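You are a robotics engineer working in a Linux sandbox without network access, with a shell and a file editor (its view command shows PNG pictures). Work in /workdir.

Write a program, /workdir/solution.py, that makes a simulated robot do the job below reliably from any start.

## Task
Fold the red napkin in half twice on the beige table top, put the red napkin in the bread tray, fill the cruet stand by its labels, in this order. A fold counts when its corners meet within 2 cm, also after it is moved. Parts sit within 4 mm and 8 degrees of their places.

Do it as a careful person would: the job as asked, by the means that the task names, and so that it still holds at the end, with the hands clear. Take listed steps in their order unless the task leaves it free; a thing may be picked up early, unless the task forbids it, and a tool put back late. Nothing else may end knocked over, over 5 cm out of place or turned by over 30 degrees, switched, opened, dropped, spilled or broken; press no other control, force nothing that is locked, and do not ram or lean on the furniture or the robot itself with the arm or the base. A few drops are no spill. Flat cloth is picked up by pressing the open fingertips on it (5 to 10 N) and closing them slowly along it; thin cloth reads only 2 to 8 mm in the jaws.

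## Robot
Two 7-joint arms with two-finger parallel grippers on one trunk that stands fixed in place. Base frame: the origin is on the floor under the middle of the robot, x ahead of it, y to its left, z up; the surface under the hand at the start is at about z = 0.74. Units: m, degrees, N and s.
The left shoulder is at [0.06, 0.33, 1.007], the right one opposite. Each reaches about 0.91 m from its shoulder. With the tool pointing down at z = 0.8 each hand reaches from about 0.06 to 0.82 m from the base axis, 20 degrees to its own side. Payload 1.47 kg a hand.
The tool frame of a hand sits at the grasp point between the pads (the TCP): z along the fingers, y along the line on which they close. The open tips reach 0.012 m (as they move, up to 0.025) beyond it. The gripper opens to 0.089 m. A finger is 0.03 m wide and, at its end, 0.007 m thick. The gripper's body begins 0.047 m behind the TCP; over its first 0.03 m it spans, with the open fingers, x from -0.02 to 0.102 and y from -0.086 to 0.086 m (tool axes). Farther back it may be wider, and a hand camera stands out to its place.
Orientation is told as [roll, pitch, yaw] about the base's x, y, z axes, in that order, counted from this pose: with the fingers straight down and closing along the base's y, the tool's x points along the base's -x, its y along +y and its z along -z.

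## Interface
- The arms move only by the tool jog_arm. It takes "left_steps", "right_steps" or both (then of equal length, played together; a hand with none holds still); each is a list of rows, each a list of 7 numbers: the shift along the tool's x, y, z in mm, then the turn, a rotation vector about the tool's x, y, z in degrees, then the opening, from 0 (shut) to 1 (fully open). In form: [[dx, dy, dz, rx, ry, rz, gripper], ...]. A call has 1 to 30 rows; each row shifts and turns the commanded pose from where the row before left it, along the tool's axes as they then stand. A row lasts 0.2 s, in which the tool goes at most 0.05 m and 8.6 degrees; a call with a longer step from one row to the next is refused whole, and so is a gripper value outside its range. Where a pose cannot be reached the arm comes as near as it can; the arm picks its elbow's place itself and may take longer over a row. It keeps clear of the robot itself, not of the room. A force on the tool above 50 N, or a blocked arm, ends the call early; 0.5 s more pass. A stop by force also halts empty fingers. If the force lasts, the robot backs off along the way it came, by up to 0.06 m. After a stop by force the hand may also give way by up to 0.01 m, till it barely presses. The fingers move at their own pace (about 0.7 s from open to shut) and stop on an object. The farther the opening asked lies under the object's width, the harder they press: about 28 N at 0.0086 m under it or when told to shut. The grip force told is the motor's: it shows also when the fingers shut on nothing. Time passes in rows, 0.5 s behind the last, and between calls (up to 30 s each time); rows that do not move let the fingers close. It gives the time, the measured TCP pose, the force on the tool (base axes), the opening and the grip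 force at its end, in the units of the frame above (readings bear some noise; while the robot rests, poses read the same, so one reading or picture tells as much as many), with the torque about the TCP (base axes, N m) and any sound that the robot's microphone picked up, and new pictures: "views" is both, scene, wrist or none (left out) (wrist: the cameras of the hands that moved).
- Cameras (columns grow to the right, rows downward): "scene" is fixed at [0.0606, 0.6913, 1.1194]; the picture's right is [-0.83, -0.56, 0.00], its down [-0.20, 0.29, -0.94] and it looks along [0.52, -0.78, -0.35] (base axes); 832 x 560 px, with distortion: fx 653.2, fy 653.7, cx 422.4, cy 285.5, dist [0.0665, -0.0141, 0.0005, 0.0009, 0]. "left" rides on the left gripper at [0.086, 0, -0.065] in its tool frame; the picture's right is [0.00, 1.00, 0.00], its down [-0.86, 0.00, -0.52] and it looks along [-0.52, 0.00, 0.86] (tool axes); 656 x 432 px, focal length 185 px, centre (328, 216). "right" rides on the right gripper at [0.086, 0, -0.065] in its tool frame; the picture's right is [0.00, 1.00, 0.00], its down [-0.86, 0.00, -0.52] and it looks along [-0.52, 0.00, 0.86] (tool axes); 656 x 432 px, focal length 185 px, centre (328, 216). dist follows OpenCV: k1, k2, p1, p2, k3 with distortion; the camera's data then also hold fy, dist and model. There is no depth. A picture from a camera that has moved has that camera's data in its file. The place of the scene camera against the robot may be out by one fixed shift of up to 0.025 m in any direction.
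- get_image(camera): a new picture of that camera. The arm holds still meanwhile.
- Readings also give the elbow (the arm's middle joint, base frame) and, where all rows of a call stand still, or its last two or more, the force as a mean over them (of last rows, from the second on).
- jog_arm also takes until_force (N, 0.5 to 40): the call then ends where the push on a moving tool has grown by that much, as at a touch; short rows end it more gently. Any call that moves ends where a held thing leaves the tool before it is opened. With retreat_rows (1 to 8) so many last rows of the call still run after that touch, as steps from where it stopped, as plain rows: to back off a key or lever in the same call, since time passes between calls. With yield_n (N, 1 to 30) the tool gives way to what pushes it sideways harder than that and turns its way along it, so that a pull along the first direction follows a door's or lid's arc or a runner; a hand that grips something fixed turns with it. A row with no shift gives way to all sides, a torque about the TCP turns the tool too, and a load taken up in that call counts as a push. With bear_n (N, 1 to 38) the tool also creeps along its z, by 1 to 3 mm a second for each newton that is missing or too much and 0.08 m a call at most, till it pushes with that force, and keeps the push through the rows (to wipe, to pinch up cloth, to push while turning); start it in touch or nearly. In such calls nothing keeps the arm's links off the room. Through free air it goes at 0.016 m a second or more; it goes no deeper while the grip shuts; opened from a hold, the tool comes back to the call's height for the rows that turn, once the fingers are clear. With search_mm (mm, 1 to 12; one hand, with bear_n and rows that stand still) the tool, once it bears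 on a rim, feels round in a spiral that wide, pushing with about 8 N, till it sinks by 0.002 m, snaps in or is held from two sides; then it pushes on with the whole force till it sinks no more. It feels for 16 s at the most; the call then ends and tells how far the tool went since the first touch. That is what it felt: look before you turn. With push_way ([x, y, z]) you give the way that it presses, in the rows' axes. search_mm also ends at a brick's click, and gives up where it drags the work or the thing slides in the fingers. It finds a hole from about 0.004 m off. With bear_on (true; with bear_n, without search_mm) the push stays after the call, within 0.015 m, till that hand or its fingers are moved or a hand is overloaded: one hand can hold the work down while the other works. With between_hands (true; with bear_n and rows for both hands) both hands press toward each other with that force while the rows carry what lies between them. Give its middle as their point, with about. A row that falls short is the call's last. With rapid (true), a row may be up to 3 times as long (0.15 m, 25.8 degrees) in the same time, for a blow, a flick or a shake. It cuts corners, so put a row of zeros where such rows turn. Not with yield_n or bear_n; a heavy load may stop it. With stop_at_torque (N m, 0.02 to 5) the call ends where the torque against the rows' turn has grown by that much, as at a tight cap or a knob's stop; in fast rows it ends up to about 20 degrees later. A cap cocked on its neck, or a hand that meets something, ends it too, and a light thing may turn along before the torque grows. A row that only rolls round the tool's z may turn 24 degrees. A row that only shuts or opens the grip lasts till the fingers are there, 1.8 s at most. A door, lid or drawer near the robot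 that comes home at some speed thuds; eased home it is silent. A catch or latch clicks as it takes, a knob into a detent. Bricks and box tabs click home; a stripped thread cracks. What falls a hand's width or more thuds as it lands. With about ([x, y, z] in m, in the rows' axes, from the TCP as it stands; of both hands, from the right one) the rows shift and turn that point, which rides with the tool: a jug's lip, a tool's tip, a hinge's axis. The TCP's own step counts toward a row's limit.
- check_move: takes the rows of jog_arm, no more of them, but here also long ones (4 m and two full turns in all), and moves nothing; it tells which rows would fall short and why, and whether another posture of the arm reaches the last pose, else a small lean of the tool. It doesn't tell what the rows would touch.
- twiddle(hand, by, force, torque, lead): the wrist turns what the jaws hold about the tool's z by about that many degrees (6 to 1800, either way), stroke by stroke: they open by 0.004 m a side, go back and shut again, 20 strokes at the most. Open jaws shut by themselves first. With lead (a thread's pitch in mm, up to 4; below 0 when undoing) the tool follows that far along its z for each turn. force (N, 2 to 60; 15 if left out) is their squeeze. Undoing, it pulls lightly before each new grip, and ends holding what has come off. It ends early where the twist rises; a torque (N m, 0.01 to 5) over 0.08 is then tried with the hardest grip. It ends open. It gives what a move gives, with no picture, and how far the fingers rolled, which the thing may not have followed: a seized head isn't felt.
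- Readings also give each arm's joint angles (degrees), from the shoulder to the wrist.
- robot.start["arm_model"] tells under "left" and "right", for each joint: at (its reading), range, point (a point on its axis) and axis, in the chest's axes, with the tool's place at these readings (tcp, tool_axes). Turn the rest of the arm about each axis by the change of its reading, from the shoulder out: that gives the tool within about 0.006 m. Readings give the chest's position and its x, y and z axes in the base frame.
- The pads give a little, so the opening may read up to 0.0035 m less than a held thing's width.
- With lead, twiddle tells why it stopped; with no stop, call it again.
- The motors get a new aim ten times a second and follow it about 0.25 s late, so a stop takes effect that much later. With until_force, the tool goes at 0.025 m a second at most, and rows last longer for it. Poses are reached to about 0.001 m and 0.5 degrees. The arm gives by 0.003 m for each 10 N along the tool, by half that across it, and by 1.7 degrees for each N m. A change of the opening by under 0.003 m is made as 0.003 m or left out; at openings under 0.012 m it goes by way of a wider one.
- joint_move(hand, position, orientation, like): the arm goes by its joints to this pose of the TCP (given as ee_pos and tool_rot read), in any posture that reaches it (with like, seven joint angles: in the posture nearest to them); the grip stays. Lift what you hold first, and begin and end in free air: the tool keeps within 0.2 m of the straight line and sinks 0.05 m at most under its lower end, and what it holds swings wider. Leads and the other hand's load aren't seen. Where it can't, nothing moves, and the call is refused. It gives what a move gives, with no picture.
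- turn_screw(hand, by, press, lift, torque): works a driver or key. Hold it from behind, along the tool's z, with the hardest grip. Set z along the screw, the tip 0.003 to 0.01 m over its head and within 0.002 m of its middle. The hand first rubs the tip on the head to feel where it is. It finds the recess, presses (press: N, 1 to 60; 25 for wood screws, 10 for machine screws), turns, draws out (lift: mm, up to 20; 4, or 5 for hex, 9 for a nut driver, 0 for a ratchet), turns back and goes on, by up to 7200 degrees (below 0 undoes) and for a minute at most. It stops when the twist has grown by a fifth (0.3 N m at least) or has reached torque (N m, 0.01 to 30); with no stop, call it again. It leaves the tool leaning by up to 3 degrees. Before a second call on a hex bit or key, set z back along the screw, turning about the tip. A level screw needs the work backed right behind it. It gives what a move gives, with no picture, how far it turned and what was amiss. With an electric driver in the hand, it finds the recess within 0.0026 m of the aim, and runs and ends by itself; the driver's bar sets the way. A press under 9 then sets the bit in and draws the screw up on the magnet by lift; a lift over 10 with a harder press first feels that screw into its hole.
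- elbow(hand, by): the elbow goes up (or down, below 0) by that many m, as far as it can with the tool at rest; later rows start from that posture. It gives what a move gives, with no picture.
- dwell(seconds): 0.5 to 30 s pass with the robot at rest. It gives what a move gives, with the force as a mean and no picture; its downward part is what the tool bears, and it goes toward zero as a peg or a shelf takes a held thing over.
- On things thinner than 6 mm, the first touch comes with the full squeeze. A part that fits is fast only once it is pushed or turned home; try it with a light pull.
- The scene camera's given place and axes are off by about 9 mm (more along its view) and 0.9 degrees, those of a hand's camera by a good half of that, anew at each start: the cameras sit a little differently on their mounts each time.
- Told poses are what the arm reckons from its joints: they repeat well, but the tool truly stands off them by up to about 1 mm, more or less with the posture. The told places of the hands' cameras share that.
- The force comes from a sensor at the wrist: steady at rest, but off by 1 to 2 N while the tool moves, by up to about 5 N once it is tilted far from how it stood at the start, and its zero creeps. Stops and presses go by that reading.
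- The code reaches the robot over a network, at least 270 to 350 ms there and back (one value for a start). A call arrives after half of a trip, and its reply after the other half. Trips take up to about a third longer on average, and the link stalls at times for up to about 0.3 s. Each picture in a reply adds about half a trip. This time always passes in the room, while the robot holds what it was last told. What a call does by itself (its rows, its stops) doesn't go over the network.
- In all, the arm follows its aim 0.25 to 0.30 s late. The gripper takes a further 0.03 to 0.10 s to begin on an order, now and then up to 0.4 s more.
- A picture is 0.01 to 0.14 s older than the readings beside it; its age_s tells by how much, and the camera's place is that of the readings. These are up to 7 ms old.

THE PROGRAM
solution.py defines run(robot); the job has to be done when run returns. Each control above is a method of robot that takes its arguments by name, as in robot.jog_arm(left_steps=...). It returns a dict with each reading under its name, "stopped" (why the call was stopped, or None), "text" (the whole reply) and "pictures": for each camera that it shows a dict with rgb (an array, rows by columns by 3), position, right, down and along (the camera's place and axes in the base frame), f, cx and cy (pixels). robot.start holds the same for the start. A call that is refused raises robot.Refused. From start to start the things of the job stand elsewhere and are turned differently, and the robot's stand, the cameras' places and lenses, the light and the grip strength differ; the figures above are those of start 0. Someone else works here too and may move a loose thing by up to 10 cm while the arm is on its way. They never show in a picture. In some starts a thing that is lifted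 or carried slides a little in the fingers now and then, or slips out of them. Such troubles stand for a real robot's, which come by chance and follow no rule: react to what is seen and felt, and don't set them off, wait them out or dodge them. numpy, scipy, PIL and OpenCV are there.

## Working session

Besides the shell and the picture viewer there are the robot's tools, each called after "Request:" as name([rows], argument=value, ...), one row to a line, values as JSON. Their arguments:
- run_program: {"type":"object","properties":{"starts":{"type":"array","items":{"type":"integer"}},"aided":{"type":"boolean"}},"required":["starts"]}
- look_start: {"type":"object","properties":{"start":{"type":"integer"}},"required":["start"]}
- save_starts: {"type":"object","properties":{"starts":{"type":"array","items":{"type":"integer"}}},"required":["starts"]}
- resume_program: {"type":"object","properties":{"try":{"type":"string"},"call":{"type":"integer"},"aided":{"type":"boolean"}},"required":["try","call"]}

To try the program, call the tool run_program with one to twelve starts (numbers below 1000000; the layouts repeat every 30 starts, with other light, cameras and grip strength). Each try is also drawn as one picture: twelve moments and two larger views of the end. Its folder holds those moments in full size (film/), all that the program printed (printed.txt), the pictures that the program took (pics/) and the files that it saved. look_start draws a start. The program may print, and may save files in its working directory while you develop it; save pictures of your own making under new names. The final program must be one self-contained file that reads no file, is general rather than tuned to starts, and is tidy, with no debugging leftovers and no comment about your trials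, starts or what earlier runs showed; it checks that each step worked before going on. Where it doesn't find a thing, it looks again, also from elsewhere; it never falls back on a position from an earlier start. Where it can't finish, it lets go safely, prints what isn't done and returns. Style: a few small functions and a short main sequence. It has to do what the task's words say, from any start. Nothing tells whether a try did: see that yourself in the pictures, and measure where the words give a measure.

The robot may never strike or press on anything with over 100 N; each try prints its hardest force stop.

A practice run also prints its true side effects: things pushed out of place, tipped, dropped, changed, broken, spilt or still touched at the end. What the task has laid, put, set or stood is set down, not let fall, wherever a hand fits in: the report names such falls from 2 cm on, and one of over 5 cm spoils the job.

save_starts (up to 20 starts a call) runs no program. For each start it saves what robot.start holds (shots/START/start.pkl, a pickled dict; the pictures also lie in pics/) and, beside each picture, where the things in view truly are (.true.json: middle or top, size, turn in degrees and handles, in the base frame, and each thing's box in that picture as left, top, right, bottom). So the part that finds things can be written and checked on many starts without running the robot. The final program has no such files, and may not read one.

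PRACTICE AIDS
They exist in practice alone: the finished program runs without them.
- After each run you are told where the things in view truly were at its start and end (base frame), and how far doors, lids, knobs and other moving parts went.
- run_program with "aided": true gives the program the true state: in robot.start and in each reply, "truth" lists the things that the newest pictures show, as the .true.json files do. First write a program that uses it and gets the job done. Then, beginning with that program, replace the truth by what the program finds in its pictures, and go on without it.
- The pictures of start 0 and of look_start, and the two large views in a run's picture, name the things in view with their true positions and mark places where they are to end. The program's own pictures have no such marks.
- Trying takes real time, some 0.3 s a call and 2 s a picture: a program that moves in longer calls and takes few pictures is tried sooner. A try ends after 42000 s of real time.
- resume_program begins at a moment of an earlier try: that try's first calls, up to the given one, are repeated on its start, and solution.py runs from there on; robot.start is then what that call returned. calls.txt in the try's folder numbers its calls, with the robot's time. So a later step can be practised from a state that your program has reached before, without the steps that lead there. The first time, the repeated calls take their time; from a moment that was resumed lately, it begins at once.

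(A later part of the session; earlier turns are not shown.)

```bash
cd /workdir; cat src/b_rig.py src/c_find.py src/d_cruets.py
```

```text
# ---------------------------------------------------------------- cameras

class View:
    """One picture of a hand's camera, whose place is put right by shift (picture axes)."""

    def __init__(self, picture, shift=(0, 0, 0)):
        self.rgb = picture["rgb"].astype(np.float32)
        self.axes = np.c_[picture["right"], picture["down"], picture["along"]]
        self.position = picture["position"] + self.axes @ shift
        self.focal, self.middle = picture["f"], vec(picture["cx"], picture["cy"])
        self.clear = np.ones(self.rgb.shape[:2], np.float32)
        self.tones = np.log(self.rgb + 20)
        smooth = cv2.GaussianBlur(self.tones, (0, 0), 0.6)
        down, right = np.gradient(smooth, axis=(0, 1))
        self.slopes = np.stack([(right * right).sum(2), (right * down).sum(2), (down * down).sum(2)], -1)

    def hide_fingers(self, tcp, tool, width):
        """Mark the pixels that the fingers, and anything between them, may cover."""
        tip, half = 0.012 if width > 0.085 else 0.026, width / 2
        finger = np.array([(0.017, 0, 0), (0.017, 0.011, 0), (0.017, 0.014, -0.025), (0.02, 0.04, -0.036),
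                           (0.02, 0.05, -0.055), (-0.017, 0, -0.055), (-0.017, -0.001, 0)]) + (0, half, tip)
        shapes = [self.project(tcp + finger * (1, side, 1) @ tool.T).astype(np.int32) for side in (-1, 1)]
        for shape in shapes if width > 0.045 else [np.concatenate(shapes)]:
            cv2.fillConvexPoly(self.clear, cv2.convexHull(shape), 0)
        self.clear[shapes[0][4, 1]:] = 0
        return self

    def balance(self, table):
        """Measure colours against the table top's, as (brightness, red less green, green less blue)."""
        points = at_height(table + grid(np.arange(-0.35, 0.12, 0.01), np.arange(-0.35, 0.35, 0.01)), TABLE_Z)
        colours = cv2.GaussianBlur(self.tones, (0, 0), 0.6) @ np.float32([[1 / 3, 1, 0], [1 / 3, -1, 1], [1 / 3, 0, -1]])
        self.colours = colours - np.median(self.sample(colours, points)[self.sees(points)], 0)
        self.grey = np.clip((-0.02 - self.colours[..., 1] - self.colours[..., 2]) / 0.12, 0, 1)
        return self

    def project(self, points):
        rays = (points - self.position) @ self.axes
        return self.middle + self.focal * rays[..., :2] / np.maximum(rays[..., 2:], 1e-3)

    def sample(self, image, points):
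        """An image derived from the picture, read at these points; 0 outside it."""
        pixels = self.project(points).astype(np.float32).reshape(-1, 1, 2)
        parts = [cv2.remap(image, pixels[i:i + 30000], None, cv2.INTER_LINEAR) for i in range(0, len(pixels), 30000)]
        return np.concatenate(parts).reshape(points.shape[:-1] + image.shape[2:])

    def sees(self, points):
        return self.sample(self.clear, points) > 0.99


# Stretches of an open finger's outline as its camera sees it (tool axes, mm).
FINGER_OUTLINE = np.array([[(15, 50.2, 10.1), (15, 48, 10.1)], [(10, 44.5, 10), (-10, 44.5, 10)],
                           [(-15, 44.9, 7), (-15, 44.9, -16)], [(15, 53.1, -18), (15, 52.7, -6)],
                           [(15, 52.1, 2), (15, 52, 9)]]) / 1000


def calibrate(pictures, tcp, tool):
    """The camera's shift on its mount, from where its open fingers show in the pictures."""
    view = View(pictures[-1])
    bright = np.max([p["rgb"].mean(2) for p in pictures], 0)
    lines = tcp + np.stack([FINGER_OUTLINE, FINGER_OUTLINE[:, ::-1] * (1, -1, 1)]).reshape(-1, 2, 3) @ tool.T
    points = np.linspace(lines[:, 0], lines[:, 1], 5, axis=1).reshape(-1, 3)
    along = unit(view.project(lines[:, 1]) - view.project(lines[:, 0])).repeat(5, 0)
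    outward = np.c_[-along[:, 1], along[:, 0]]

    def pixels(shift):
        return view.project(points - (shift @ view.axes.T)[..., None, :])

    def shade(where):
        return map_coordinates(bright, [where[..., 1], where[..., 0]], order=1) + 10

    shifts = grid(*[np.arange(-0.021, 0.022, 0.0015)] * 3)
    contrast = np.log(shade(pixels(shifts) + 1.5 * outward) / shade(pixels(shifts) - 1.5 * outward))
    shift, steps = shifts[contrast.sum(1).argmax()], np.linspace(-3, 3, 25)
    for _ in range(3):
        rise = np.maximum(np.diff(shade(pixels(shift)[:, None] + steps[:, None] * outward[:, None])), 0) ** 2 + 1e-6
        edge = pixels(shift) + outward * (rise @ (steps[1:] + steps[:-1]) / 2 / rise.sum(1))[:, None]
        shift = least_squares(lambda mm: ((pixels(mm / 1000) - edge) * outward).sum(1), shift * 1000,
                              loss="soft_l1", f_scale=0.4).x / 1000
    return shift


# ---------------------------------------------------------------- motion

class Rig:
    """The robot, its latest readings and what is known about its cameras."""

    def __init__(self, robot):
        self.robot, self.reading = robot, robot.start
        self.arms = {hand: Arm(robot.start, hand) for hand in HANDS}
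        self.opening = dict.fromkeys(HANDS, OPEN)
        self.shifts = dict.fromkeys(HANDS, np.zeros(3))

    def call(self, control, **arguments):
        self.reading = getattr(self.robot, control)(**arguments)
        return self.reading["stopped"]

    def joints(self, hand):
        return vec(self.reading[hand + "_joint angles"])

    def width(self, hand):
        return self.reading[hand + "_grip_width"]

    def tool(self, hand):
        return Rotation.from_euler("xyz", self.reading[hand + "_tool_rot"], degrees=True).as_matrix() @ DOWN

    def pose(self, hand):
        tcp, tool = vec(self.reading[hand + "_ee_pos"]), self.tool(hand)
        lean = np.degrees(np.arccos(min(1, -tool[2, 2]))) * unit(tool[:2, 2])
        spin = bearing(turned([-lean[1], lean[0], 0]) @ tool[:, 0])
        arm = self.arms[hand]
        return vec(tcp, wrap(spin, bearing(tcp - arm.shoulder) + arm.sign * self.joints(hand)[6]), lean)

    def picture(self, hand):
        return self.robot.get_image(camera=hand)["pictures"][hand]

    def look(self, hand):
        view = View(self.picture(hand), self.shifts[hand])
        return view.hide_fingers(self.pose(hand)[:3], self.tool(hand), self.width(hand))

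    def move(self, ways, step=0.04, **options):
        """Take each hand along straight lines through its waypoints; returns why it stopped early, if it did.

        A waypoint may give: to (the pose or its first part), by (a shift), z, spin, lean, opening, rows.
        """
        ways = {hand: way if isinstance(way, list) else [way] for hand, way in ways.items()}
        paths = {hand: [vec(self.pose(hand), self.opening[hand])] for hand in ways}
        for points in itertools.zip_longest(*ways.values(), fillvalue={}):
            goals = [waypoint(path[-1], point) for path, point in zip(paths.values(), points)]
            spans = [goal - path[-1] for path, goal in zip(paths.values(), goals)]
            count = max([p.get("rows", 1) for p in points] + [norm(s[:3]) / step for s in spans]
                        + [(abs(s[3]) + norm(s[4:6])) / 8 for s in spans])
            for path, goal in zip(paths.values(), goals):
                path.extend(np.linspace(path[-1], goal, int(np.ceil(count)) + 1)[1:])
        rows = {hand: as_rows(np.array(path)) for hand, path in paths.items()}
        for first in range(0, len(next(iter(rows.values()))), 30):
            part = {hand: rows[hand][first:first + 30] for hand in rows}
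            stopped = self.call("jog_arm", **{hand + "_steps": part[hand] for hand in part}, **options)
            self.opening.update({hand: part[hand][-1][6] * OPEN for hand in part})
            if stopped:
                return stopped
            slack = 0.03 if "bear_n" in options else 0.012
            if any(norm(self.pose(hand)[:3] - paths[hand][first + len(part[hand])][:3]) > slack for hand in part):
                log('SHORT', [(h, self.pose(h), paths[h][-1]) for h in part])
                return "fell short"
        return None

    def swing_to(self, hand, joints):
        """Go to a posture by the joints."""
        tcp, tool = self.arms[hand].forward(joints[None])[:2]
        angles = Rotation.from_matrix(tool[0] @ DOWN).as_euler("xyz", degrees=True)
        return self.call("joint_move", hand=hand, position=tcp[0].tolist(), orientation=angles.tolist(),
                         like=joints.tolist())

    def travel(self, hand, pose, boxes=()):
        """Go to a pose through free air, with the elbow as square as the boxes allow."""
        swings = vec(0, -20, -40)
        joints, reached = self.arms[hand].inverse(np.tile(pose, (3, 1)), swings)
        room = np.minimum(self.arms[hand].clearance(joints, OPEN, boxes), 0.03) + 1e-4 * swings
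        return self.swing_to(hand, joints[np.where(reached, room, -1).argmax()])

    def rest(self, hand):
        """Bring a raised hand to its resting place, out of the other one's way; the right arm folds up first."""
        if hand == "left":
            postures = self.arms[hand].inverse(vec(0.28, 0.42, 1.1, 20, 0, 0)[None], 0)[0]
        else:
            postures = [vec(base, -45, 0, 90, 0, 135, 90) for base in (min(self.joints(hand)[0], 30), 30)]
        for joints in postures:
            if np.abs(joints - self.joints(hand)).max() > 3:
                self.swing_to(hand, joints)


def waypoint(state, point):
    """The pose and opening that a waypoint asks for, starting from state."""
    state = state.copy()
    for key, first in (("to", 0), ("z", 2), ("spin", 3), ("lean", 4), ("opening", 6)):
        if key in point:
            state[first:first + np.size(point[key])] = point[key]
    state[:3] += point.get("by", 0)
    return state


def as_rows(path):
    tools = tool_axes(path)
    shifts = (np.diff(path[:, :3], axis=0)[:, None] @ tools[:-1])[:, 0]
    turns = Rotation.from_matrix(tools[:-1].mT @ tools[1:]).as_rotvec(degrees=True)
    return np.c_[1000 * shifts, turns, np.clip(path[1:, 6] / OPEN, 0, 1)].tolist()


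# ---------------------------------------------------------------- finding rigid things

SHORT, TALL = 0.062, 0.095
CRUETS = {"salt": SHORT, "pepper": SHORT, "oil": TALL, "vinegar": TALL, "herbs": SHORT}
UP = vec(0, 0, 1)
RING_PITCH, RING_FLOOR, RING_TOP = 0.05, 0.005, 0.025


def edge_score(views, outline):
    """How well outlines follow edges in the views, from 0 to 1; outline(view) gives their points and tangents."""
    total, seen, most = 0, 0, 0
    for view in views:
        points, tangents = outline(view)
        u, v = np.moveaxis(unit(view.project(points + 0.002 * tangents) - view.project(points)), -1, 0)
        uu, uv, vv = np.moveaxis(view.sample(view.slopes, points), -1, 0)
        along = uu * u * u + 2 * uv * u * v + vv * v * v
        rise = np.maximum(np.sqrt(np.abs(uu + vv - along)) - np.sqrt(np.abs(along)), 0)
        weight = view.sees(points)
        total, seen, most = total + (weight * rise / (rise + 0.08)).sum(-1), seen + weight.sum(-1), points.shape[-2]
    return total / np.maximum(seen, 0.8 * most * min(len(views), 2))


def refine(score, guess, steps):
    """Climb from a guess to the nearest top of score; returns the place and its score."""
    offsets = grid(*[(0, -1, 1, -2, 2)] * len(guess)) * steps
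    for scale in (0.5, 0.25, 0.1):
        values = score(guess + scale * offsets)
        guess = guess + scale * offsets[values.argmax()]
    return guess, values.max()


def search(score, middle, reach, steps):
    """The best place within reach of middle, and its score."""
    places = middle + grid(*[np.arange(-r, r + s / 2, s) for r, s in zip(reach, steps)])
    values = np.concatenate([score(places[i:i + 3000]) for i in range(0, len(places), 3000)])
    return max((refine(score, place, steps) for place in places[np.argsort(-values)[:4]]), key=lambda hit: hit[1])


def placed(places, points, directions=False):
    """Points (or directions) of a thing's own frame, for the thing standing at each (x, y, turn)."""
    turned_points = points @ turned(np.outer(places[:, 2], UP)).mT
    return turned_points if directions else turned_points + np.c_[places[:, :2], np.full(len(places), TABLE_Z)][:, None]


def segments(ends, count):
    """Points and tangents along straight lines."""
    ends = np.array(ends, float)
    points = np.linspace(ends[:, 0], ends[:, 1], count, axis=1)
    return points.reshape(-1, 3), unit(ends[:, 1] - ends[:, 0]).repeat(count, 0)


def circle(centre, radius, count):
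    out = np.c_[heading(np.arange(count) * 360 / count), np.zeros(count)]
    return centre + radius * out, np.cross(UP, out)


def find_shape(views, parts, middle, reach, steps):
    """Where a thing with these outline parts stands, as (x, y, turn), and how well it fits there."""
    points, tangents = (np.concatenate(column) for column in zip(*parts))

    def score(places):
        outline = placed(places, points), placed(places, tangents, directions=True)
        return edge_score(views, lambda view: outline)

    return search(score, middle, reach, vec(steps))


def find_table(views):
    """The table's middle, from its near and left edges."""
    edges = segments([[(-0.378, -0.1, 0), (-0.378, 0.34, 0)], [(-0.36, 0.359, 0), (0.1, 0.359, 0)]], 25)
    return find_shape(views, [edges], vec(0.63, 0.02, 0), (0.14, 0.14, 0), (0.003, 0.003, 1))


def find_tray(views, middle, reach):
    sides = [[turned(turn * UP) @ (0.115, y, 0.035) for y in (-0.09, 0.09)] for turn in range(0, 360, 90)]
    return find_shape(views, [segments(sides, 8)], middle, reach, (0.005, 0.005, 3))


def slots(stand, x=0.0, z=RING_FLOOR):
    """The five places along the stand, from left to right."""
    return placed(stand[None], np.array([(x, RING_PITCH * (2 - i), z) for i in range(5)]))[0]


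def find_stand(views, middle, reach):
    """The stand's middle ring and its turn, from the rims of the rings and the frames of the labels."""
    parts = []
    for y in RING_PITCH * np.arange(-2, 3):
        parts.append(circle(vec(0, y, RING_TOP), 0.0185, 8))
        parts.append(segments([[(x, y - 0.014, 0.004), (x, y + 0.014, 0.004)] for x in (-0.0265, -0.0405)], 2))
        parts.append(segments([[(-0.03, y + s, 0.004), (-0.037, y + s, 0.004)] for s in (-0.022, 0.022)], 2))
    return find_shape(views, parts, middle, reach, (0.003, 0.003, 1.5))


def cruet_outline(height, feet, up):
    """The outline of cruets with these feet and axes, as edge_score wants it."""
    if height == SHORT:
        sides, cap, collar = [(0.012, 0.0155), (0.024, 0.0155), (0.035, 0.015), (0.045, 0.014)], 0.0125, 0.05
    else:
        sides, cap, collar = [(0.02, 0.015), (0.04, 0.015), (0.058, 0.0155), (0.087, 0.0085)], 0.0085, 0.08
    marks = [(z, r, turn, 1) for z, r in sides for turn in (-90, 90)]
    marks += [(height - 0.002, cap, turn, 0) for turn in range(0, 360, 36)]
    marks += [(collar, cap, turn, 0) for turn in (-45, 0, 45)]
    z, radius, turn, lengthwise = np.array(marks).T[..., None]
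    up = np.broadcast_to(up, feet.shape)[:, None]

    def outline(view):
        across = unit(np.cross(up, view.position - feet[:, None] - height * up))
        out = np.cos(np.radians(turn)) * np.cross(across, up) + np.sin(np.radians(turn)) * across
        return feet[:, None] + z * up + radius * out, np.where(lengthwise, up, np.cross(up, out))

    return outline


def upright_score(views, height, z=TABLE_Z):
    return lambda places: edge_score(views, cruet_outline(height, np.c_[places, np.full(len(places), z)], UP))


# ---------------------------------------------------------------- cruets

GRIP_HEIGHT, CARRY_Z, WIDE, LOOSE = 0.047, 0.93, 0.054, 0.040
PLATE = 0.004


class Scene:
    """Where things were last seen; the stand and the tray as (x, y, turn)."""

    def __init__(self, table, stand, tray, cruets):
        self.table, self.stand, self.tray, self.cruets = table, stand, tray, cruets
        self.rings = {}

    def obstacles(self, *but):
        things = {name: box(vec(at, TABLE_Z), (0.004, 0.004, CRUETS[name] - 0.01), rounding=0.013)
                  for name, at in self.cruets.items()}
        things["rings"] = box(vec(self.stand[:2], TABLE_Z), (0.022, 0.122, RING_TOP), (0, 0, self.stand[2]))
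        things["plate"] = box(slots(self.stand, -0.009, 0)[2], (0.034, 0.128, 0.004), (0, 0, self.stand[2]))
        things["tray"] = box(vec(self.tray[:2], TABLE_Z), (0.1, 0.1, 0.018), (0, 0, self.tray[2]), 0.018)
        return furniture(self.table) + [thing for name, thing in things.items() if name not in but]


def hold_pose(foot, spin, tilt):
    """Hand poses that hold an upright cruet with its foot at this point."""
    pose = np.c_[np.tile(foot, (len(spin), 1)), spin, np.asarray(tilt)[..., None] * heading(spin)]
    pose[:, :3] += (0, 0, GRIP_HEIGHT) - 0.008 * tool_axes(pose)[..., 2]
    return pose


def best_hold(arm, foot, tilt, opening, boxes, start=None):
    """The roomiest way to hold a cruet there: its merit, the pose, and the posture over it."""
    offset, swing = grid(np.arange(-135, 136, 15), [0] if arm.sign > 0 else [0, -20, -40]).T
    poses = hold_pose(foot, bearing(foot[:2] - arm.shoulder[:2]) + offset, tilt)
    raised = poses.copy()
    raised[:, 2] = CARRY_Z
    (low, low_ok), (high, high_ok) = arm.inverse(poses, swing), arm.inverse(raised, swing)
    way = np.linspace(low, high, 4)
    if start is not None:
        way = np.concatenate([way, np.linspace(start + 0 * high, high, 12)[2:]])
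    room = arm.clearance(way.reshape(-1, 7), opening, boxes).reshape(len(way), -1).min(0)
    merit = np.minimum(room, 0.015) - 1e-4 * abs(tilt) - 2e-5 * np.abs(offset) - 3e-5 * np.abs(swing)
    best = np.where(low_ok & high_ok, merit, -1).argmax()
    return merit[best] if low_ok[best] and high_ok[best] else -1, poses[best], high[best]


def best_hand(rig, scene, name, source, target, in_stand):
    """Merit, hand and tilt of the best way to carry a cruet from source to target."""
    options = []
    for hand, tilt in itertools.product(HANDS, (0, 15, 28, 40)):
        arm = rig.arms[hand]
        if max(norm(source[:2] - arm.shoulder[:2]), norm(target[:2] - arm.shoulder[:2])) < 0.74 + 0.004 * tilt:
            pick = best_hold(arm, source, tilt, WIDE, scene.obstacles(name))[0]
            place = best_hold(arm, target, tilt, LOOSE, scene.obstacles(name, *(("rings", "plate") if in_stand else ())))[0]
            options.append((min(pick, place) + 0.1 * max(pick, place), hand, tilt))
    return max(options, default=(-1, None, 0))
```

```bash
cd /workdir; cat src/e_napkin.py src/f_cloth.py
```

```text
# ---------------------------------------------------------------- seeing the napkin

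SIDE = 0.32
SPREAD_AT = vec(-0.175, 0.17)


def left_of(v):
    return np.stack([-v[..., 1], v[..., 0]], -1)


def redness(view):
    return cv2.GaussianBlur(view.tones @ np.float32([1, -2, 1]), (0, 0), 0.7)


class Napkin:
    """The napkin's outline where all views agree on it, anticlockwise with a point every 2 mm."""

    def __init__(self, views, middle, z=TABLE_Z + 0.002):
        cells = grid(*[np.arange(-0.3, 0.3, 0.001)] * 2) + middle
        points = np.c_[cells, np.full(len(cells), z)]
        seen = np.array([view.sees(points) for view in views])
        red = np.array([view.sample(redness(view), points) for view in views]) > 0.25
        mask = ((red | ~seen).all(0) & seen.any(0)).reshape(600, 600).astype(np.uint8)
        mask = cv2.morphologyEx(mask, cv2.MORPH_OPEN, np.ones((3, 3)))
        contours = cv2.findContours(mask, cv2.RETR_EXTERNAL, cv2.CHAIN_APPROX_NONE)[0]
        contour = max(contours, key=cv2.contourArea, default=np.zeros((1, 1, 2), np.int32))
        self.area = cv2.contourArea(contour) * 1e-6 / SIDE ** 2
        if self.area < 0.08:
            raise Failed("the napkin is not in sight")
        line = gaussian_filter1d(cells[0] + 0.001 * contour[:, 0, ::-1], 1.5, axis=0, mode="wrap")
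        run = np.r_[0, np.cumsum(norm(np.diff(line, axis=0)))]
        self.outline = np.stack([np.interp(np.arange(0, run[-1], 0.002), run, part) for part in line.T], 1)

    def at(self, index):
        return self.outline[index % len(self.outline)]

    def angles(self, span):
        """The inner angle at every point of the outline, measured over span points each way."""
        ahead, back = (np.roll(self.outline, shift, 0) - self.outline for shift in (-span, span))
        return (bearing(back) - bearing(ahead)) % 360

    def tips(self):
        angles = self.angles(12)
        return np.flatnonzero((angles == minimum_filter1d(angles, 31, mode="wrap")) & (angles < 135))

    def straight_run(self, tip, way):
        """For how many points the outline runs nearly straight on from a tip."""
        points = self.at(tip + way * np.arange(166)) - self.at(tip)
        bulge = np.tril(np.abs(left_of(unit(points)) @ points.T)).max(1)
        return int(np.argmax(np.r_[bulge > 0.004 + 0.03 * norm(points), True])) - 1

    def corner(self, way, among=True):
        """The outermost corner in a direction, where the two edges that lead to it cross."""
        index = np.where(among, self.outline @ way, -np.inf).argmax()
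        lines = [(self.at(index + side * np.arange(4, 11)).mean(0), self.at(index + side * np.arange(11, 18)).mean(0))
                 for side in (-1, 1)]
        normals = np.array([left_of(unit(b - a)) for a, b in lines])
        crossing = np.linalg.lstsq(normals, [n @ a for n, (a, b) in zip(normals, lines)])[0]
        return crossing if norm(crossing - self.at(index)) < 0.008 else self.at(index)

    def corners(self):
        """The four outermost corners, anticlockwise from the near right one."""
        turn = wrap(cv2.minAreaRect(np.float32(1000 * self.outline))[2], 0, 90)
        return np.array([self.corner(way) for way in heading(turn + vec(-135, -45, 45, 135))])

    def crossings(self, point, way):
        """Where a line through the napkin crosses its outline."""
        off, along = np.abs((self.outline - point) @ left_of(way)), (self.outline - self.outline.mean(0)) @ way
        ends = self.outline[[np.where(side * along > 0, off, 1).argmin() for side in (-1, 1)]]
        return point + np.outer((ends - point) @ way, way)

    def missing(self):
        """How much of each corner is missing, going by the middles of its two edges."""
        corners, normals, levels = self.corners(), [], []
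        for a, b in zip(corners, np.roll(corners, -1, 0)):
            ends = self.outline[norm(self.outline - (a + np.outer([0.25, 0.75], b - a))[:, None]).argmin(1)]
            normals.append(left_of(unit(ends[1] - ends[0])))
            levels.append(normals[-1] @ ends[0])
        crossings = [np.linalg.lstsq([normals[i - 1], normals[i]], [levels[i - 1], levels[i]])[0] for i in range(4)]
        return norm(np.array(crossings)[:, None] - self.outline).min(1)

    def shortfalls(self):
        """How much each corner lacks: what is missing there, and what its edges are too short if it is the blunter end."""
        corners = self.corners()
        reach = norm(corners - self.outline.mean(0))
        lack = np.maximum(0.312 - norm(np.roll(corners, -1, 0) - corners), 0)
        return self.missing() + np.maximum(lack * (reach < np.roll(reach, -1)), np.roll(lack, 1) * (reach < np.roll(reach, 1)))


def look_at_napkin(rig, middle):
    rig.move({"left": dict(to=vec(middle + (0, 0.1), 1.03, 90, 0, 0), opening=OPEN),
              "right": dict(to=vec(middle - (0, 0.1), 1.03, -90, 0, 0), opening=OPEN)})
    return Napkin([rig.look(hand) for hand in HANDS], middle)


# ---------------------------------------------------------------- handling the napkin
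# A hold is (offset, spin, lean): a hand's place, spin and lean along the line that the hands share.

FINGERTIP, PINCH_WIDTH, PINCH_Z = 0.024, 0.04, 0.767
FOLD_AT, FOLD_LINE, NEAR_EDGE = vec(-0.183, 0.177), 25, -0.378
# For so many layers: opening, pressing force, cloth left outside the pinch, and least thickness in the jaws.
PINCHES = {1: (0.04, 7, 0.001, 0.0006), 2: (0.04, 10, 0.004, 0.0012), 4: (0.04, 10, 0.004, 0.0012)}


def in_reach(arm, pose):
    """The pose with the least further lean about the fingertips that the arm needs; low down, both tips stay level."""
    angles, radial = vec(0, 8, -8, 15, -15, 22, -22, 30, -30, 38, -38, 45, -45), unit(pose[:2] - arm.shoulder[:2])
    leans = np.concatenate([np.outer(angles[:7 if pose[2] < 0.79 else 0], heading(pose[3])), np.outer(angles, radial)])
    poses = pose + np.c_[np.zeros((len(leans), 4)), leans]
    poses[:, :3] -= FINGERTIP * (tool_axes(poses)[..., 2] + UP)
    return poses[arm.inverse(poses, 0)[1].argmax()]


def hold_poses(rig, holds, place, z, line):
    return {hand: in_reach(rig.arms[hand], vec(place + offset * heading(line), z, line + spin, lean * heading(line)))
            for hand, (offset, spin, lean) in holds.items()}


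def hand_spin(arm, at, axis, turn, goal):
    """A spin along this axis that leaves the wrist room to turn on by turn on its way to goal."""
    outward = bearing(np.array([at, goal]) - arm.shoulder[:2])
    spins = wrap(axis + vec(0, 180), outward[0])
    strain = np.maximum(np.abs(spins - outward[0]), np.abs(spins + turn - outward[1]))
    return spins[(np.maximum(strain, 160) - arm.sign * np.sin(np.radians(spins + turn))).argmin()]


def room_to_pinch(scene, pose, opening=PINCH_WIDTH):
    if abs(tool_axes(pose)[2, 1]) > 0.08 or pose[0] < scene.table[0] - 0.36 or pose[1] > scene.table[1] + 0.345:
        return False
    balls, radii = hand_balls(pose[:3] - 0.005 * UP, tool_axes(pose), opening)
    return (distance_to(balls, scene.obstacles()) - radii).min() > 0.003


def hands_apart(poses):
    (left, radii), (right, _) = (hand_balls(pose[:3], tool_axes(pose), PINCH_WIDTH) for pose in poses.values())
    return (norm(left[:, None] - right) - radii[:, None] - radii).min() > 0.02


def pinch(rig, poses, layers=1, outward=vec(0, 0)):
    """Pinch up the cloth at each hand's pose and lift it a little; lets go again unless all hands hold enough.

    At an edge the inner finger stands still, so that the layers are not dragged over each other.
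    """
    opening, force, _, least = PINCHES[layers]
    if rig.move({hand: [dict(to=pose + (0, 0, 0.08, 0, 0, 0), opening=opening), dict(to=pose, rows=3)]
                 for hand, pose in poses.items()}, step=0.048):
        rig.move({hand: dict(by=(0, 0, 0.05)) for hand in poses})
        return False
    for _ in range(3):
        gap = max(map(rig.width, poses))
        if gap > 0.015:
            rig.opening.update(dict.fromkeys(poses, gap))
            shut = dict(opening=0, by=vec(outward * (0.003 - gap / 2), 0), rows=gap / (0.004 if outward.any() else 0.007))
            rig.move({hand: [dict(rows=5), shut] for hand in poses}, bear_n=force)
    for more in (0.008, -0.014) if layers == 2 else ():
        if propped := [hand for hand in poses if rig.width(hand) > 0.007]:
            log('CHEW', [rig.width(hand) for hand in poses])
            side = -outward * abs(more) if outward.any() else more * unit(rig.tool(propped[0])[:2, 1])
            rig.move({hand: dict(by=vec(side / 2, 0.007), opening=rig.width(hand) + abs(more) + 0.002, rows=2) for hand in propped})
            rig.move({hand: [dict(rows=6), dict(opening=0, rows=4)] for hand in propped}, bear_n=force)
    rig.move({hand: dict(by=(0, 0, 0.02)) for hand in poses})
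    peek(rig, 'pinched', *(list(poses)[:1] if layers > 1 else ()))
    widths = vec(*map(rig.width, poses))
    if (least < widths).all() and (widths < 0.02).all():
        return True
    rig.move({hand: dict(z=pose[2] + 0.004) for hand, pose in poses.items()})
    let_go(rig, poses, outward, opening)
    return False


def let_go(rig, hands, way=vec(0, 0), opening=PINCH_WIDTH):
    """Open the fingers and rise. Given a way, one finger holds the cloth down and the other strokes it flat that way."""
    if way.any():
        stroke = dict(opening=opening, by=vec(way * (opening / 2 - 0.002), -1.3 * opening ** 2), rows=opening / 0.006)
        rig.move({hand: [dict(rows=5), stroke] for hand in hands}, bear_n=7)
    else:
        rig.move({hand: dict(opening=opening, rows=3) for hand in hands})
    rig.move({hand: dict(by=(0, 0, 0.07), rows=3) for hand in hands})


def smooth(rig, poses, outward, length=0.055):
    """Stroke the cloth flat from each hand's pose outward."""
    if not rig.move({hand: [dict(to=pose + (0, 0, 0.06, 0, 0, 0), opening=0), dict(to=pose, rows=3)]
                     for hand, pose in poses.items()}, step=0.048):
        let_go(rig, poses, outward, length)


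def carry(rig, holds, stops):
    """Take the held cloth through (place, height, line, rows) stops."""
    poses = [(hold_poses(rig, holds, place, z, line), rows) for place, z, line, rows in stops]
    return rig.move({hand: [dict(to=pose[hand], rows=rows) for pose, rows in poses] for hand in holds}, step=0.048)


def hoist(rig, holds, lines, place, z):
    """Lift the held cloth clear and bring it to hang over a place, turning it from one line to the other."""
    here = np.mean([rig.pose(hand)[:2] for hand in holds], 0)
    stops = [(here + share * (place - here), z - 0.1 * (1 - share) * (z > 1), lines[0] + share * (lines[1] - lines[0]), 3)
             for share in (0.1, 0.6, 1, 1)]
    carry(rig, holds, stops)
    peek(rig, 'hang', 'scene')


def lay(rig, holds, lines, end, side, length, floor=0.0, edge=None):
    """Lift cloth that will hang by this length and lay it down as far as end.

    The hands move to the right of their line, or with side -1 to its left. Given the x of the table's
    edge, they draw the cloth over that edge, which combs out corners that curl under.
    """
    way, touch, line = side * heading(lines[1] - 90), TABLE_Z + 0.002 + floor + length, lines[1]
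    start, low = end - (length - 0.01) * way, PINCH_Z + 0.002 + floor
    if edge is None:
        over, stops = start - 0.03 * way, [(start + 0.02 * way, touch - 0.012, line, 3)]
    else:
        over = vec(edge - 0.03, start[1])
        stops = [(over, touch - 0.045, line, 3), (start + 0.05 * way, touch - 0.045, line, 5)]
    hoist(rig, holds, lines, over, touch + 0.03)
    carry(rig, holds, stops + [(end - 0.015 * way, low + 0.016, line, length / 0.026), (end, low, line, 2)])
    peek(rig, 'laid', *holds)


def hem_spots(napkin, first, last, way):
    """Choices of (place, outward) for pinching near both ends of a straight stretch of outline, and the way inward."""
    along = unit(napkin.at(last) - napkin.at(first))
    inward = 0.021 * way * left_of(along)
    return [[(napkin.at(end + side * way * slide) + inward, -side * along) for slide in (7, 14, 21, 28)]
            for end, side in ((first, 1), (last, -1))], inward


def lifting_pairs(napkin, free_side):
    """Pairs of places that may be neighbouring corners, as (merit, choices, inward or None).

    What hung lowest, towards free_side, is the surest.
    """
    angles, free = napkin.angles(12), free_side * (napkin.outline - napkin.outline.mean(0))[:, 0]
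    for pair in map(list, itertools.combinations(napkin.tips(), 2)):
        tips = napkin.outline[pair]
        outward = [unit(napkin.at(tip) - (napkin.at(tip - 12) + napkin.at(tip + 12)) / 2) for tip in pair]
        merit = 1.5 * min(norm(tips[0] - tips[1]), SIDE) + 2 * free[pair].max() - 0.0015 * np.maximum(angles[pair] - 90, 0).sum()
        yield (merit - (napkin.area > 0.7),
               [[(tip - depth * out, out) for depth in (0.019, 0.03, 0.045)] for tip, out in zip(tips, outward)], None)
    for tip, way in itertools.product(napkin.tips(), (-1, 1) if free_side else ()):
        count = napkin.straight_run(tip, way)
        pair = [tip, min((tip + way * np.arange(max(count - 20, 0), count + 1)) % len(angles), key=lambda i: angles[i])]
        length, blunt = norm(napkin.at(pair[0]) - napkin.at(pair[1])), np.minimum(np.abs(angles[pair] - 90), 60)
        if length > 0.17:
            yield (0.3 + 1.5 * length + np.sort(free[pair]) @ (0.3, 2) - blunt @ (0.002, 0.001), *hem_spots(napkin, *pair, way))
    if napkin.area > 0.85:
        ends, flaws = norm(napkin.corners()[:, None] - napkin.outline).argmin(1), edge_flaws(napkin)
        for side, liking in enumerate((0.03, 0.015, -0.1, -0.02) if free_side > 0 else (-0.02, 0, -0.1, 0.015)):
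            yield 2 + liking - flaws[side], *hem_spots(napkin, *ends[[side, side - 3]], 1)


def plan_pinches(rig, scene, choices):
    """Poses for both hands at the first free choices, the line between them, and the holds along it."""
    spots = [next(((at, out) for at, out in end if room_to_pinch(scene, vec(at, PINCH_Z, bearing(out), 0, 0))), None)
             for end in choices]
    if None in spots:
        return None
    spots.sort(key=lambda spot: -spot[0] @ (0.2, 1))
    across = spots[0][0] - spots[1][0]
    line, poses, holds = wrap(bearing(across), 90), {}, {}
    for (hand, arm), (at, out) in zip(rig.arms.items(), spots):
        turn, offset = wrap(90 * arm.sign - bearing(out), 90 - line), arm.sign * (norm(across) / 2 + 0.003)
        spin = hand_spin(arm, at, bearing(out), turn, scene.table + SPREAD_AT + (-0.15, offset))
        poses[hand], holds[hand] = in_reach(arm, vec(at, PINCH_Z, spin, 0, 0)), (offset, spin + turn - 90, 0)
    if all(room_to_pinch(scene, pose) for pose in poses.values()) and hands_apart(poses):
        if hands_apart(hold_poses(rig, holds, scene.table + SPREAD_AT, 1, 90)):
            return poses, line, holds
    return None


def shake_out(rig, scene, pairs):
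    """Lift the napkin by the best pair of places, let it hang and lay it out; returns the side of its free edge."""
    middle = scene.table + SPREAD_AT
    for _, choices, inward in pairs:
        if plan := plan_pinches(rig, scene, choices):
            break
    else:
        raise Failed("the napkin cannot be reached")
    poses, line, holds = plan
    log('pair', inward is not None, False, poses['left'].round(2), poses['right'].round(2))
    if not pinch(rig, poses, 1, vec(0, 0) if inward is None else -unit(inward)):
        return None
    if inward is not None:
        side = np.sign(heading(line - 90) @ inward)
        edge = scene.table[0] + NEAR_EDGE
        lay(rig, holds, (line, 90), middle - (0.124 * side, 0), -side, SIDE - 0.02, edge=edge if side < 0 and edge > 0.21 else None)
        let_go(rig, holds, vec(-side, 0), 0.04)
        return side
    wider = {hand: (offset + 0.02 * np.sign(offset), spin, 0) for hand, (offset, spin, _) in holds.items()}
    carry(rig, wider, [(middle + (0, 0.04), 1.0, 90, 1)])
    rig.move({"right": dict(to=vec(middle[0], rig.pose("left")[1] - 0.37))}, until_force=2.5)
    half = min((rig.pose("left")[1] - rig.pose("right")[1]) / 2 - 0.005, 0.15)
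    holds = {hand: (half * np.sign(offset), spin, 0) for hand, (offset, spin, _) in holds.items()}
    lay(rig, holds, (90, 90), middle - (0.11, 0), -1, 0.25)
    let_go(rig, holds)
    return 1


def side_lengths(corners):
    return norm(np.roll(corners, -1, 0) - corners)


def edge_flaws(napkin):
    """How much the right, far, left and near edges lack, in length and at their corners."""
    missing = napkin.missing()
    return np.maximum(missing, np.roll(missing, -1)) + np.maximum(0.312 - side_lengths(napkin.corners()), 0)


def stroke_corner(rig, scene, napkin, index):
    """Stroke a corner flat from the inside, which also opens it if it is turned over."""
    out = unit(napkin.corners()[index] - napkin.corners()[index - 2])
    start = napkin.corners()[index] - 0.06 * out
    hand = "left" if start[1] > scene.table[1] + 0.15 else "right"
    arm = rig.arms[hand]
    pose = in_reach(arm, vec(start, PINCH_Z, wrap(bearing(out) + 90, rig.pose(hand)[3] - 15 * arm.sign, 180), 0, 0))
    other = HANDS[hand == "left"]
    rig.move({other: dict(to=vec(scene.table + SPREAD_AT - (0, 0.2 * arm.sign), 1.0))})
    smooth(rig, {hand: pose}, out, 0.08)


def spread(rig, scene):
    """Work the napkin open until it lies flat; returns the corners of the edge to lift it by."""
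    chance, free_side, best, smoothed = np.random.default_rng(0), 0, 0, False
    for k in range(ROUNDS):
        rig.robot.tag = f'look{k}'
        napkin = look_at_napkin(rig, scene.table + SPREAD_AT)
        log('ROUND', k, 'call', rig.robot.calls, 'area', round(napkin.area, 3), side_lengths(napkin.corners()), napkin.missing()); nap()
        ends = napkin.corners()[[1, 2] if free_side > 0 else [3, 0]]
        flaw = edge_flaws(napkin).max() if napkin.area > 0.9 else 1
        if flaw < (0.017 if smoothed else 0.01):
            return ends
        if not smoothed and flaw < 0.1:
            log('pair', 'S', 'S', napkin.shortfalls())
            for index in np.flatnonzero(napkin.shortfalls() > 0.008):
                stroke_corner(rig, scene, napkin, index)
            smoothed = True
            continue
        doubt, best = 0.08 * (napkin.area < best + 0.03 and napkin.area < 0.8), max(best, napkin.area)
        pairs = sorted(lifting_pairs(napkin, free_side), key=lambda pair: doubt * chance.normal() - pair[0])
        free_side, smoothed = shake_out(rig, scene, pairs) or free_side, False
    raise Failed("the napkin does not lie flat")


def edge_holds(rig, ends, depth, goal_line, inset=0.014, leans=(0, 0)):
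    """Poses, line and holds for the hands near both ends of an edge (given anticlockwise), this deep inside it."""
    left, right = sorted(ends, key=lambda end: -end @ (0.2, 1))
    line, holds = wrap(bearing(left - right), 90), {}
    for (hand, arm), end, lean in zip(rig.arms.items(), (left, right), leans):
        spin = hand_spin(arm, end, line, goal_line - line, end)
        holds[hand] = (arm.sign * (norm(left - right) / 2 - inset), spin - line, lean)
    place = ends.mean(0) + depth * left_of(unit(ends[1] - ends[0]))
    return hold_poses(rig, holds, place, PINCH_Z, line), line, holds


def widened(holds, by):
    return {hand: (offset + by / 2 * np.sign(offset), spin, lean) for hand, (offset, spin, lean) in holds.items()}


def free_corners(rig, place, way):
    """The two corners that lie ahead of the hands, each as its own hand sees it."""
    found = []
    for hand in HANDS:
        napkin = Napkin([rig.look(hand)], place)
        sideways = unit(rig.pose(hand)[:2] - place)
        found.append(napkin.corner(way + sideways, (napkin.outline - place) @ way > 0.045))
    return np.array(found)


def fold(rig, scene, ends, layers, goal_line):
    """Lift the napkin by an edge, lay its lower half down, and set the held corners on the free ones.

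    Returns the way that this edge then faces, or None if the pinch failed.
    """
    opening, _, margin, _ = PINCHES[layers]
    outward, taken = -left_of(unit(ends[1] - ends[0])), margin + opening - 0.003
    poses, line, holds = edge_holds(rig, ends, margin + opening / 2, goal_line, leans=(0, 0) if layers == 1 else (-5, 5))
    if not pinch(rig, poses, layers, outward):
        return None
    side = np.sign(heading(line - 90) @ outward)
    way, swing = side * heading(goal_line - 90), SIDE / 2 - taken
    crease, upright = scene.table + FOLD_AT - (SIDE / 4 - 0.005) * way, PINCH_Z + swing
    taut, halfway = widened(holds, 0.004 if layers == 1 else 0), crease + 0.55 * swing * way
    hoist(rig, taut, (line, goal_line), crease + (SIDE / 2 + 0.06) * way, upright + SIDE / 2 + 0.02)
    carry(rig, taut, [(crease + (SIDE / 2 + 0.005) * way, upright + SIDE / 2 - 0.018, goal_line, 4),
                      (crease - 0.012 * way, upright - 0.005, goal_line, 8), (halfway, PINCH_Z + 0.7 * swing, goal_line, 5)])
    rig.robot.tag = 'half'
    targets = free_corners(rig, halfway, way)
    log('targets', targets.round(3).tolist(), 'span', round(norm(targets[0] - targets[1]), 3), round(norm(ends[0] - ends[1]), 3)); nap('half')
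    line = wrap(bearing(targets[0] - targets[1]), goal_line)
    way = side * heading(line - 90)
    holds = widened(holds, min(norm(targets[0] - targets[1]) - norm(ends[0] - ends[1]), 0.004))
    end = targets.mean(0) - (taken - 0.011) * way
    carry(rig, holds, [(end, PINCH_Z + 0.03, line, 4), (end, PINCH_Z + 0.002 + 0.002 * layers, line, 3)])
    peek(rig, 'laid', *holds)
    let_go(rig, holds, way, opening)
    return way


def short_end(rig, scene, napkin):
    """The end of the doubled napkin that the hands take more easily."""
    def strain(ends):
        poses = edge_holds(rig, ends, 0.026, FOLD_LINE + 90, leans=(-5, 5))[0]
        if not all(room_to_pinch(scene, pose, PINCHES[2][0]) for pose in poses.values()):
            return np.inf
        return sum(norm(pose[4:]) for pose in poses.values()) + 100 * (not hands_apart(poses))

    return min(napkin.corners()[[[1, 2], [3, 0]]], key=strain)


def second_fold(rig, scene, napkin, hem_way):
    """Lift both layers by the line that halves the hems, and lay them down doubled; returns the way of the open end."""
    along = heading(wrap(bearing(hem_way) + 90, 0, 180))
    near, far = napkin.corner(hem_way - along), napkin.corner(hem_way + along)
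    along = unit(far - near)
    ends = napkin.crossings((near + far) / 2, left_of(along))
    goal = bearing(along) + 90
    poses, line, holds = edge_holds(rig, ends, 0, goal, 0.019, (0, 8) if hem_way[1] > 0 else (-8, 0))
    if not pinch(rig, poses, 2):
        return None
    middle, top = ends.mean(0), TABLE_Z + SIDE / 2 + 0.004
    end = middle + (np.clip(0.62 - scene.table[0], -0.03, 0.05) - 0.06) * along
    holds = widened(holds, -0.001)
    carry(rig, holds, [(middle, top + 0.03, line, 6), (end + 0.22 * along, top + 0.03, line, 5), (end + 0.22 * along, top + 0.02, line, 3)])
    peek(rig, 'hang', 'scene')
    carry(rig, holds, [(end + 0.16 * along, top - 0.015, line, 4), (end + 0.09 * along, top - 0.07, line, 4),
                       (end + 0.015 * along, PINCH_Z + 0.02, line, 5), (end, PINCH_Z + 0.004, line, 2)])
    peek(rig, 'laid', *holds)
    let_go(rig, holds)
    return along


def slide(rig, start, end, turn):
    """Press on the napkin's middle, and slide and turn it on the table."""
    arm = rig.arms["left"]
    spin = bearing(start - arm.shoulder[:2]) + 45 - turn / 2
    pose = in_reach(arm, vec(start, PINCH_Z - 0.002, spin, 0, 0))
    rig.move({"left": [dict(to=pose + (0, 0, 0.06, 0, 0, 0), opening=0.08), dict(to=pose, rows=3)]})
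    rig.move({"left": [dict(rows=5), dict(by=vec(end - start, 0), spin=spin + turn)]}, step=0.015, bear_n=6)
    rig.move({"left": dict(by=(0, 0, 0.07), rows=3)})


def put_in_tray(rig, scene, napkin, open_way):
    """Draw the folded napkin by its second fold over the tray's rim, so that its corners stay on each other."""
    opening, _, margin, _ = PINCHES[4]
    way, corners = heading(scene.tray[2] - 90), napkin.corners()
    facing = max(left_of(unit(corners - np.roll(corners, -1, 0))), key=lambda out: -out @ open_way)
    rig.rest("right")
    slide(rig, corners.mean(0), scene.tray[:2] - 0.25 * way, wrap(bearing(way) - bearing(facing)))
    rig.move({"left": dict(to=vec(scene.tray[:2] - 0.25 * way, 0.96, 0, 0, 0), opening=OPEN)})
    rig.robot.tag = 'slid'
    napkin = Napkin([rig.look("left")], scene.tray[:2] - 0.25 * way); nap('slid')
    ends = np.array([napkin.corner(way + side * left_of(way)) for side in (-1, 1)])
    line = bearing(ends[1] - ends[0])
    grip = max(napkin.crossings(ends.mean(0), way), key=lambda end: end @ way) - (margin + opening / 2) * way
    holds = {"left": (0, 0, 0)}
    if not pinch(rig, hold_poses(rig, holds, grip, PINCH_Z + 0.003, line), 4, heading(line - 90)):
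        return False
    middle, line, high = scene.tray[:2], scene.tray[2], PINCH_Z + 0.08
    carry(rig, holds, [(middle - 0.15 * way, high, line, 5), (middle - 0.06 * way, high, line, 6)])
    peek(rig, 'hang', 'scene')
    carry(rig, holds, [(middle + 0.02 * way, PINCH_Z + 0.04, line, 6), (middle + 0.07 * way, PINCH_Z + 0.02, line, 4),
                       (middle + 0.07 * way, PINCH_Z + 0.01, line, 2)])
    peek(rig, 'laid', *holds)
    let_go(rig, holds, opening=0.03)
    return True
```

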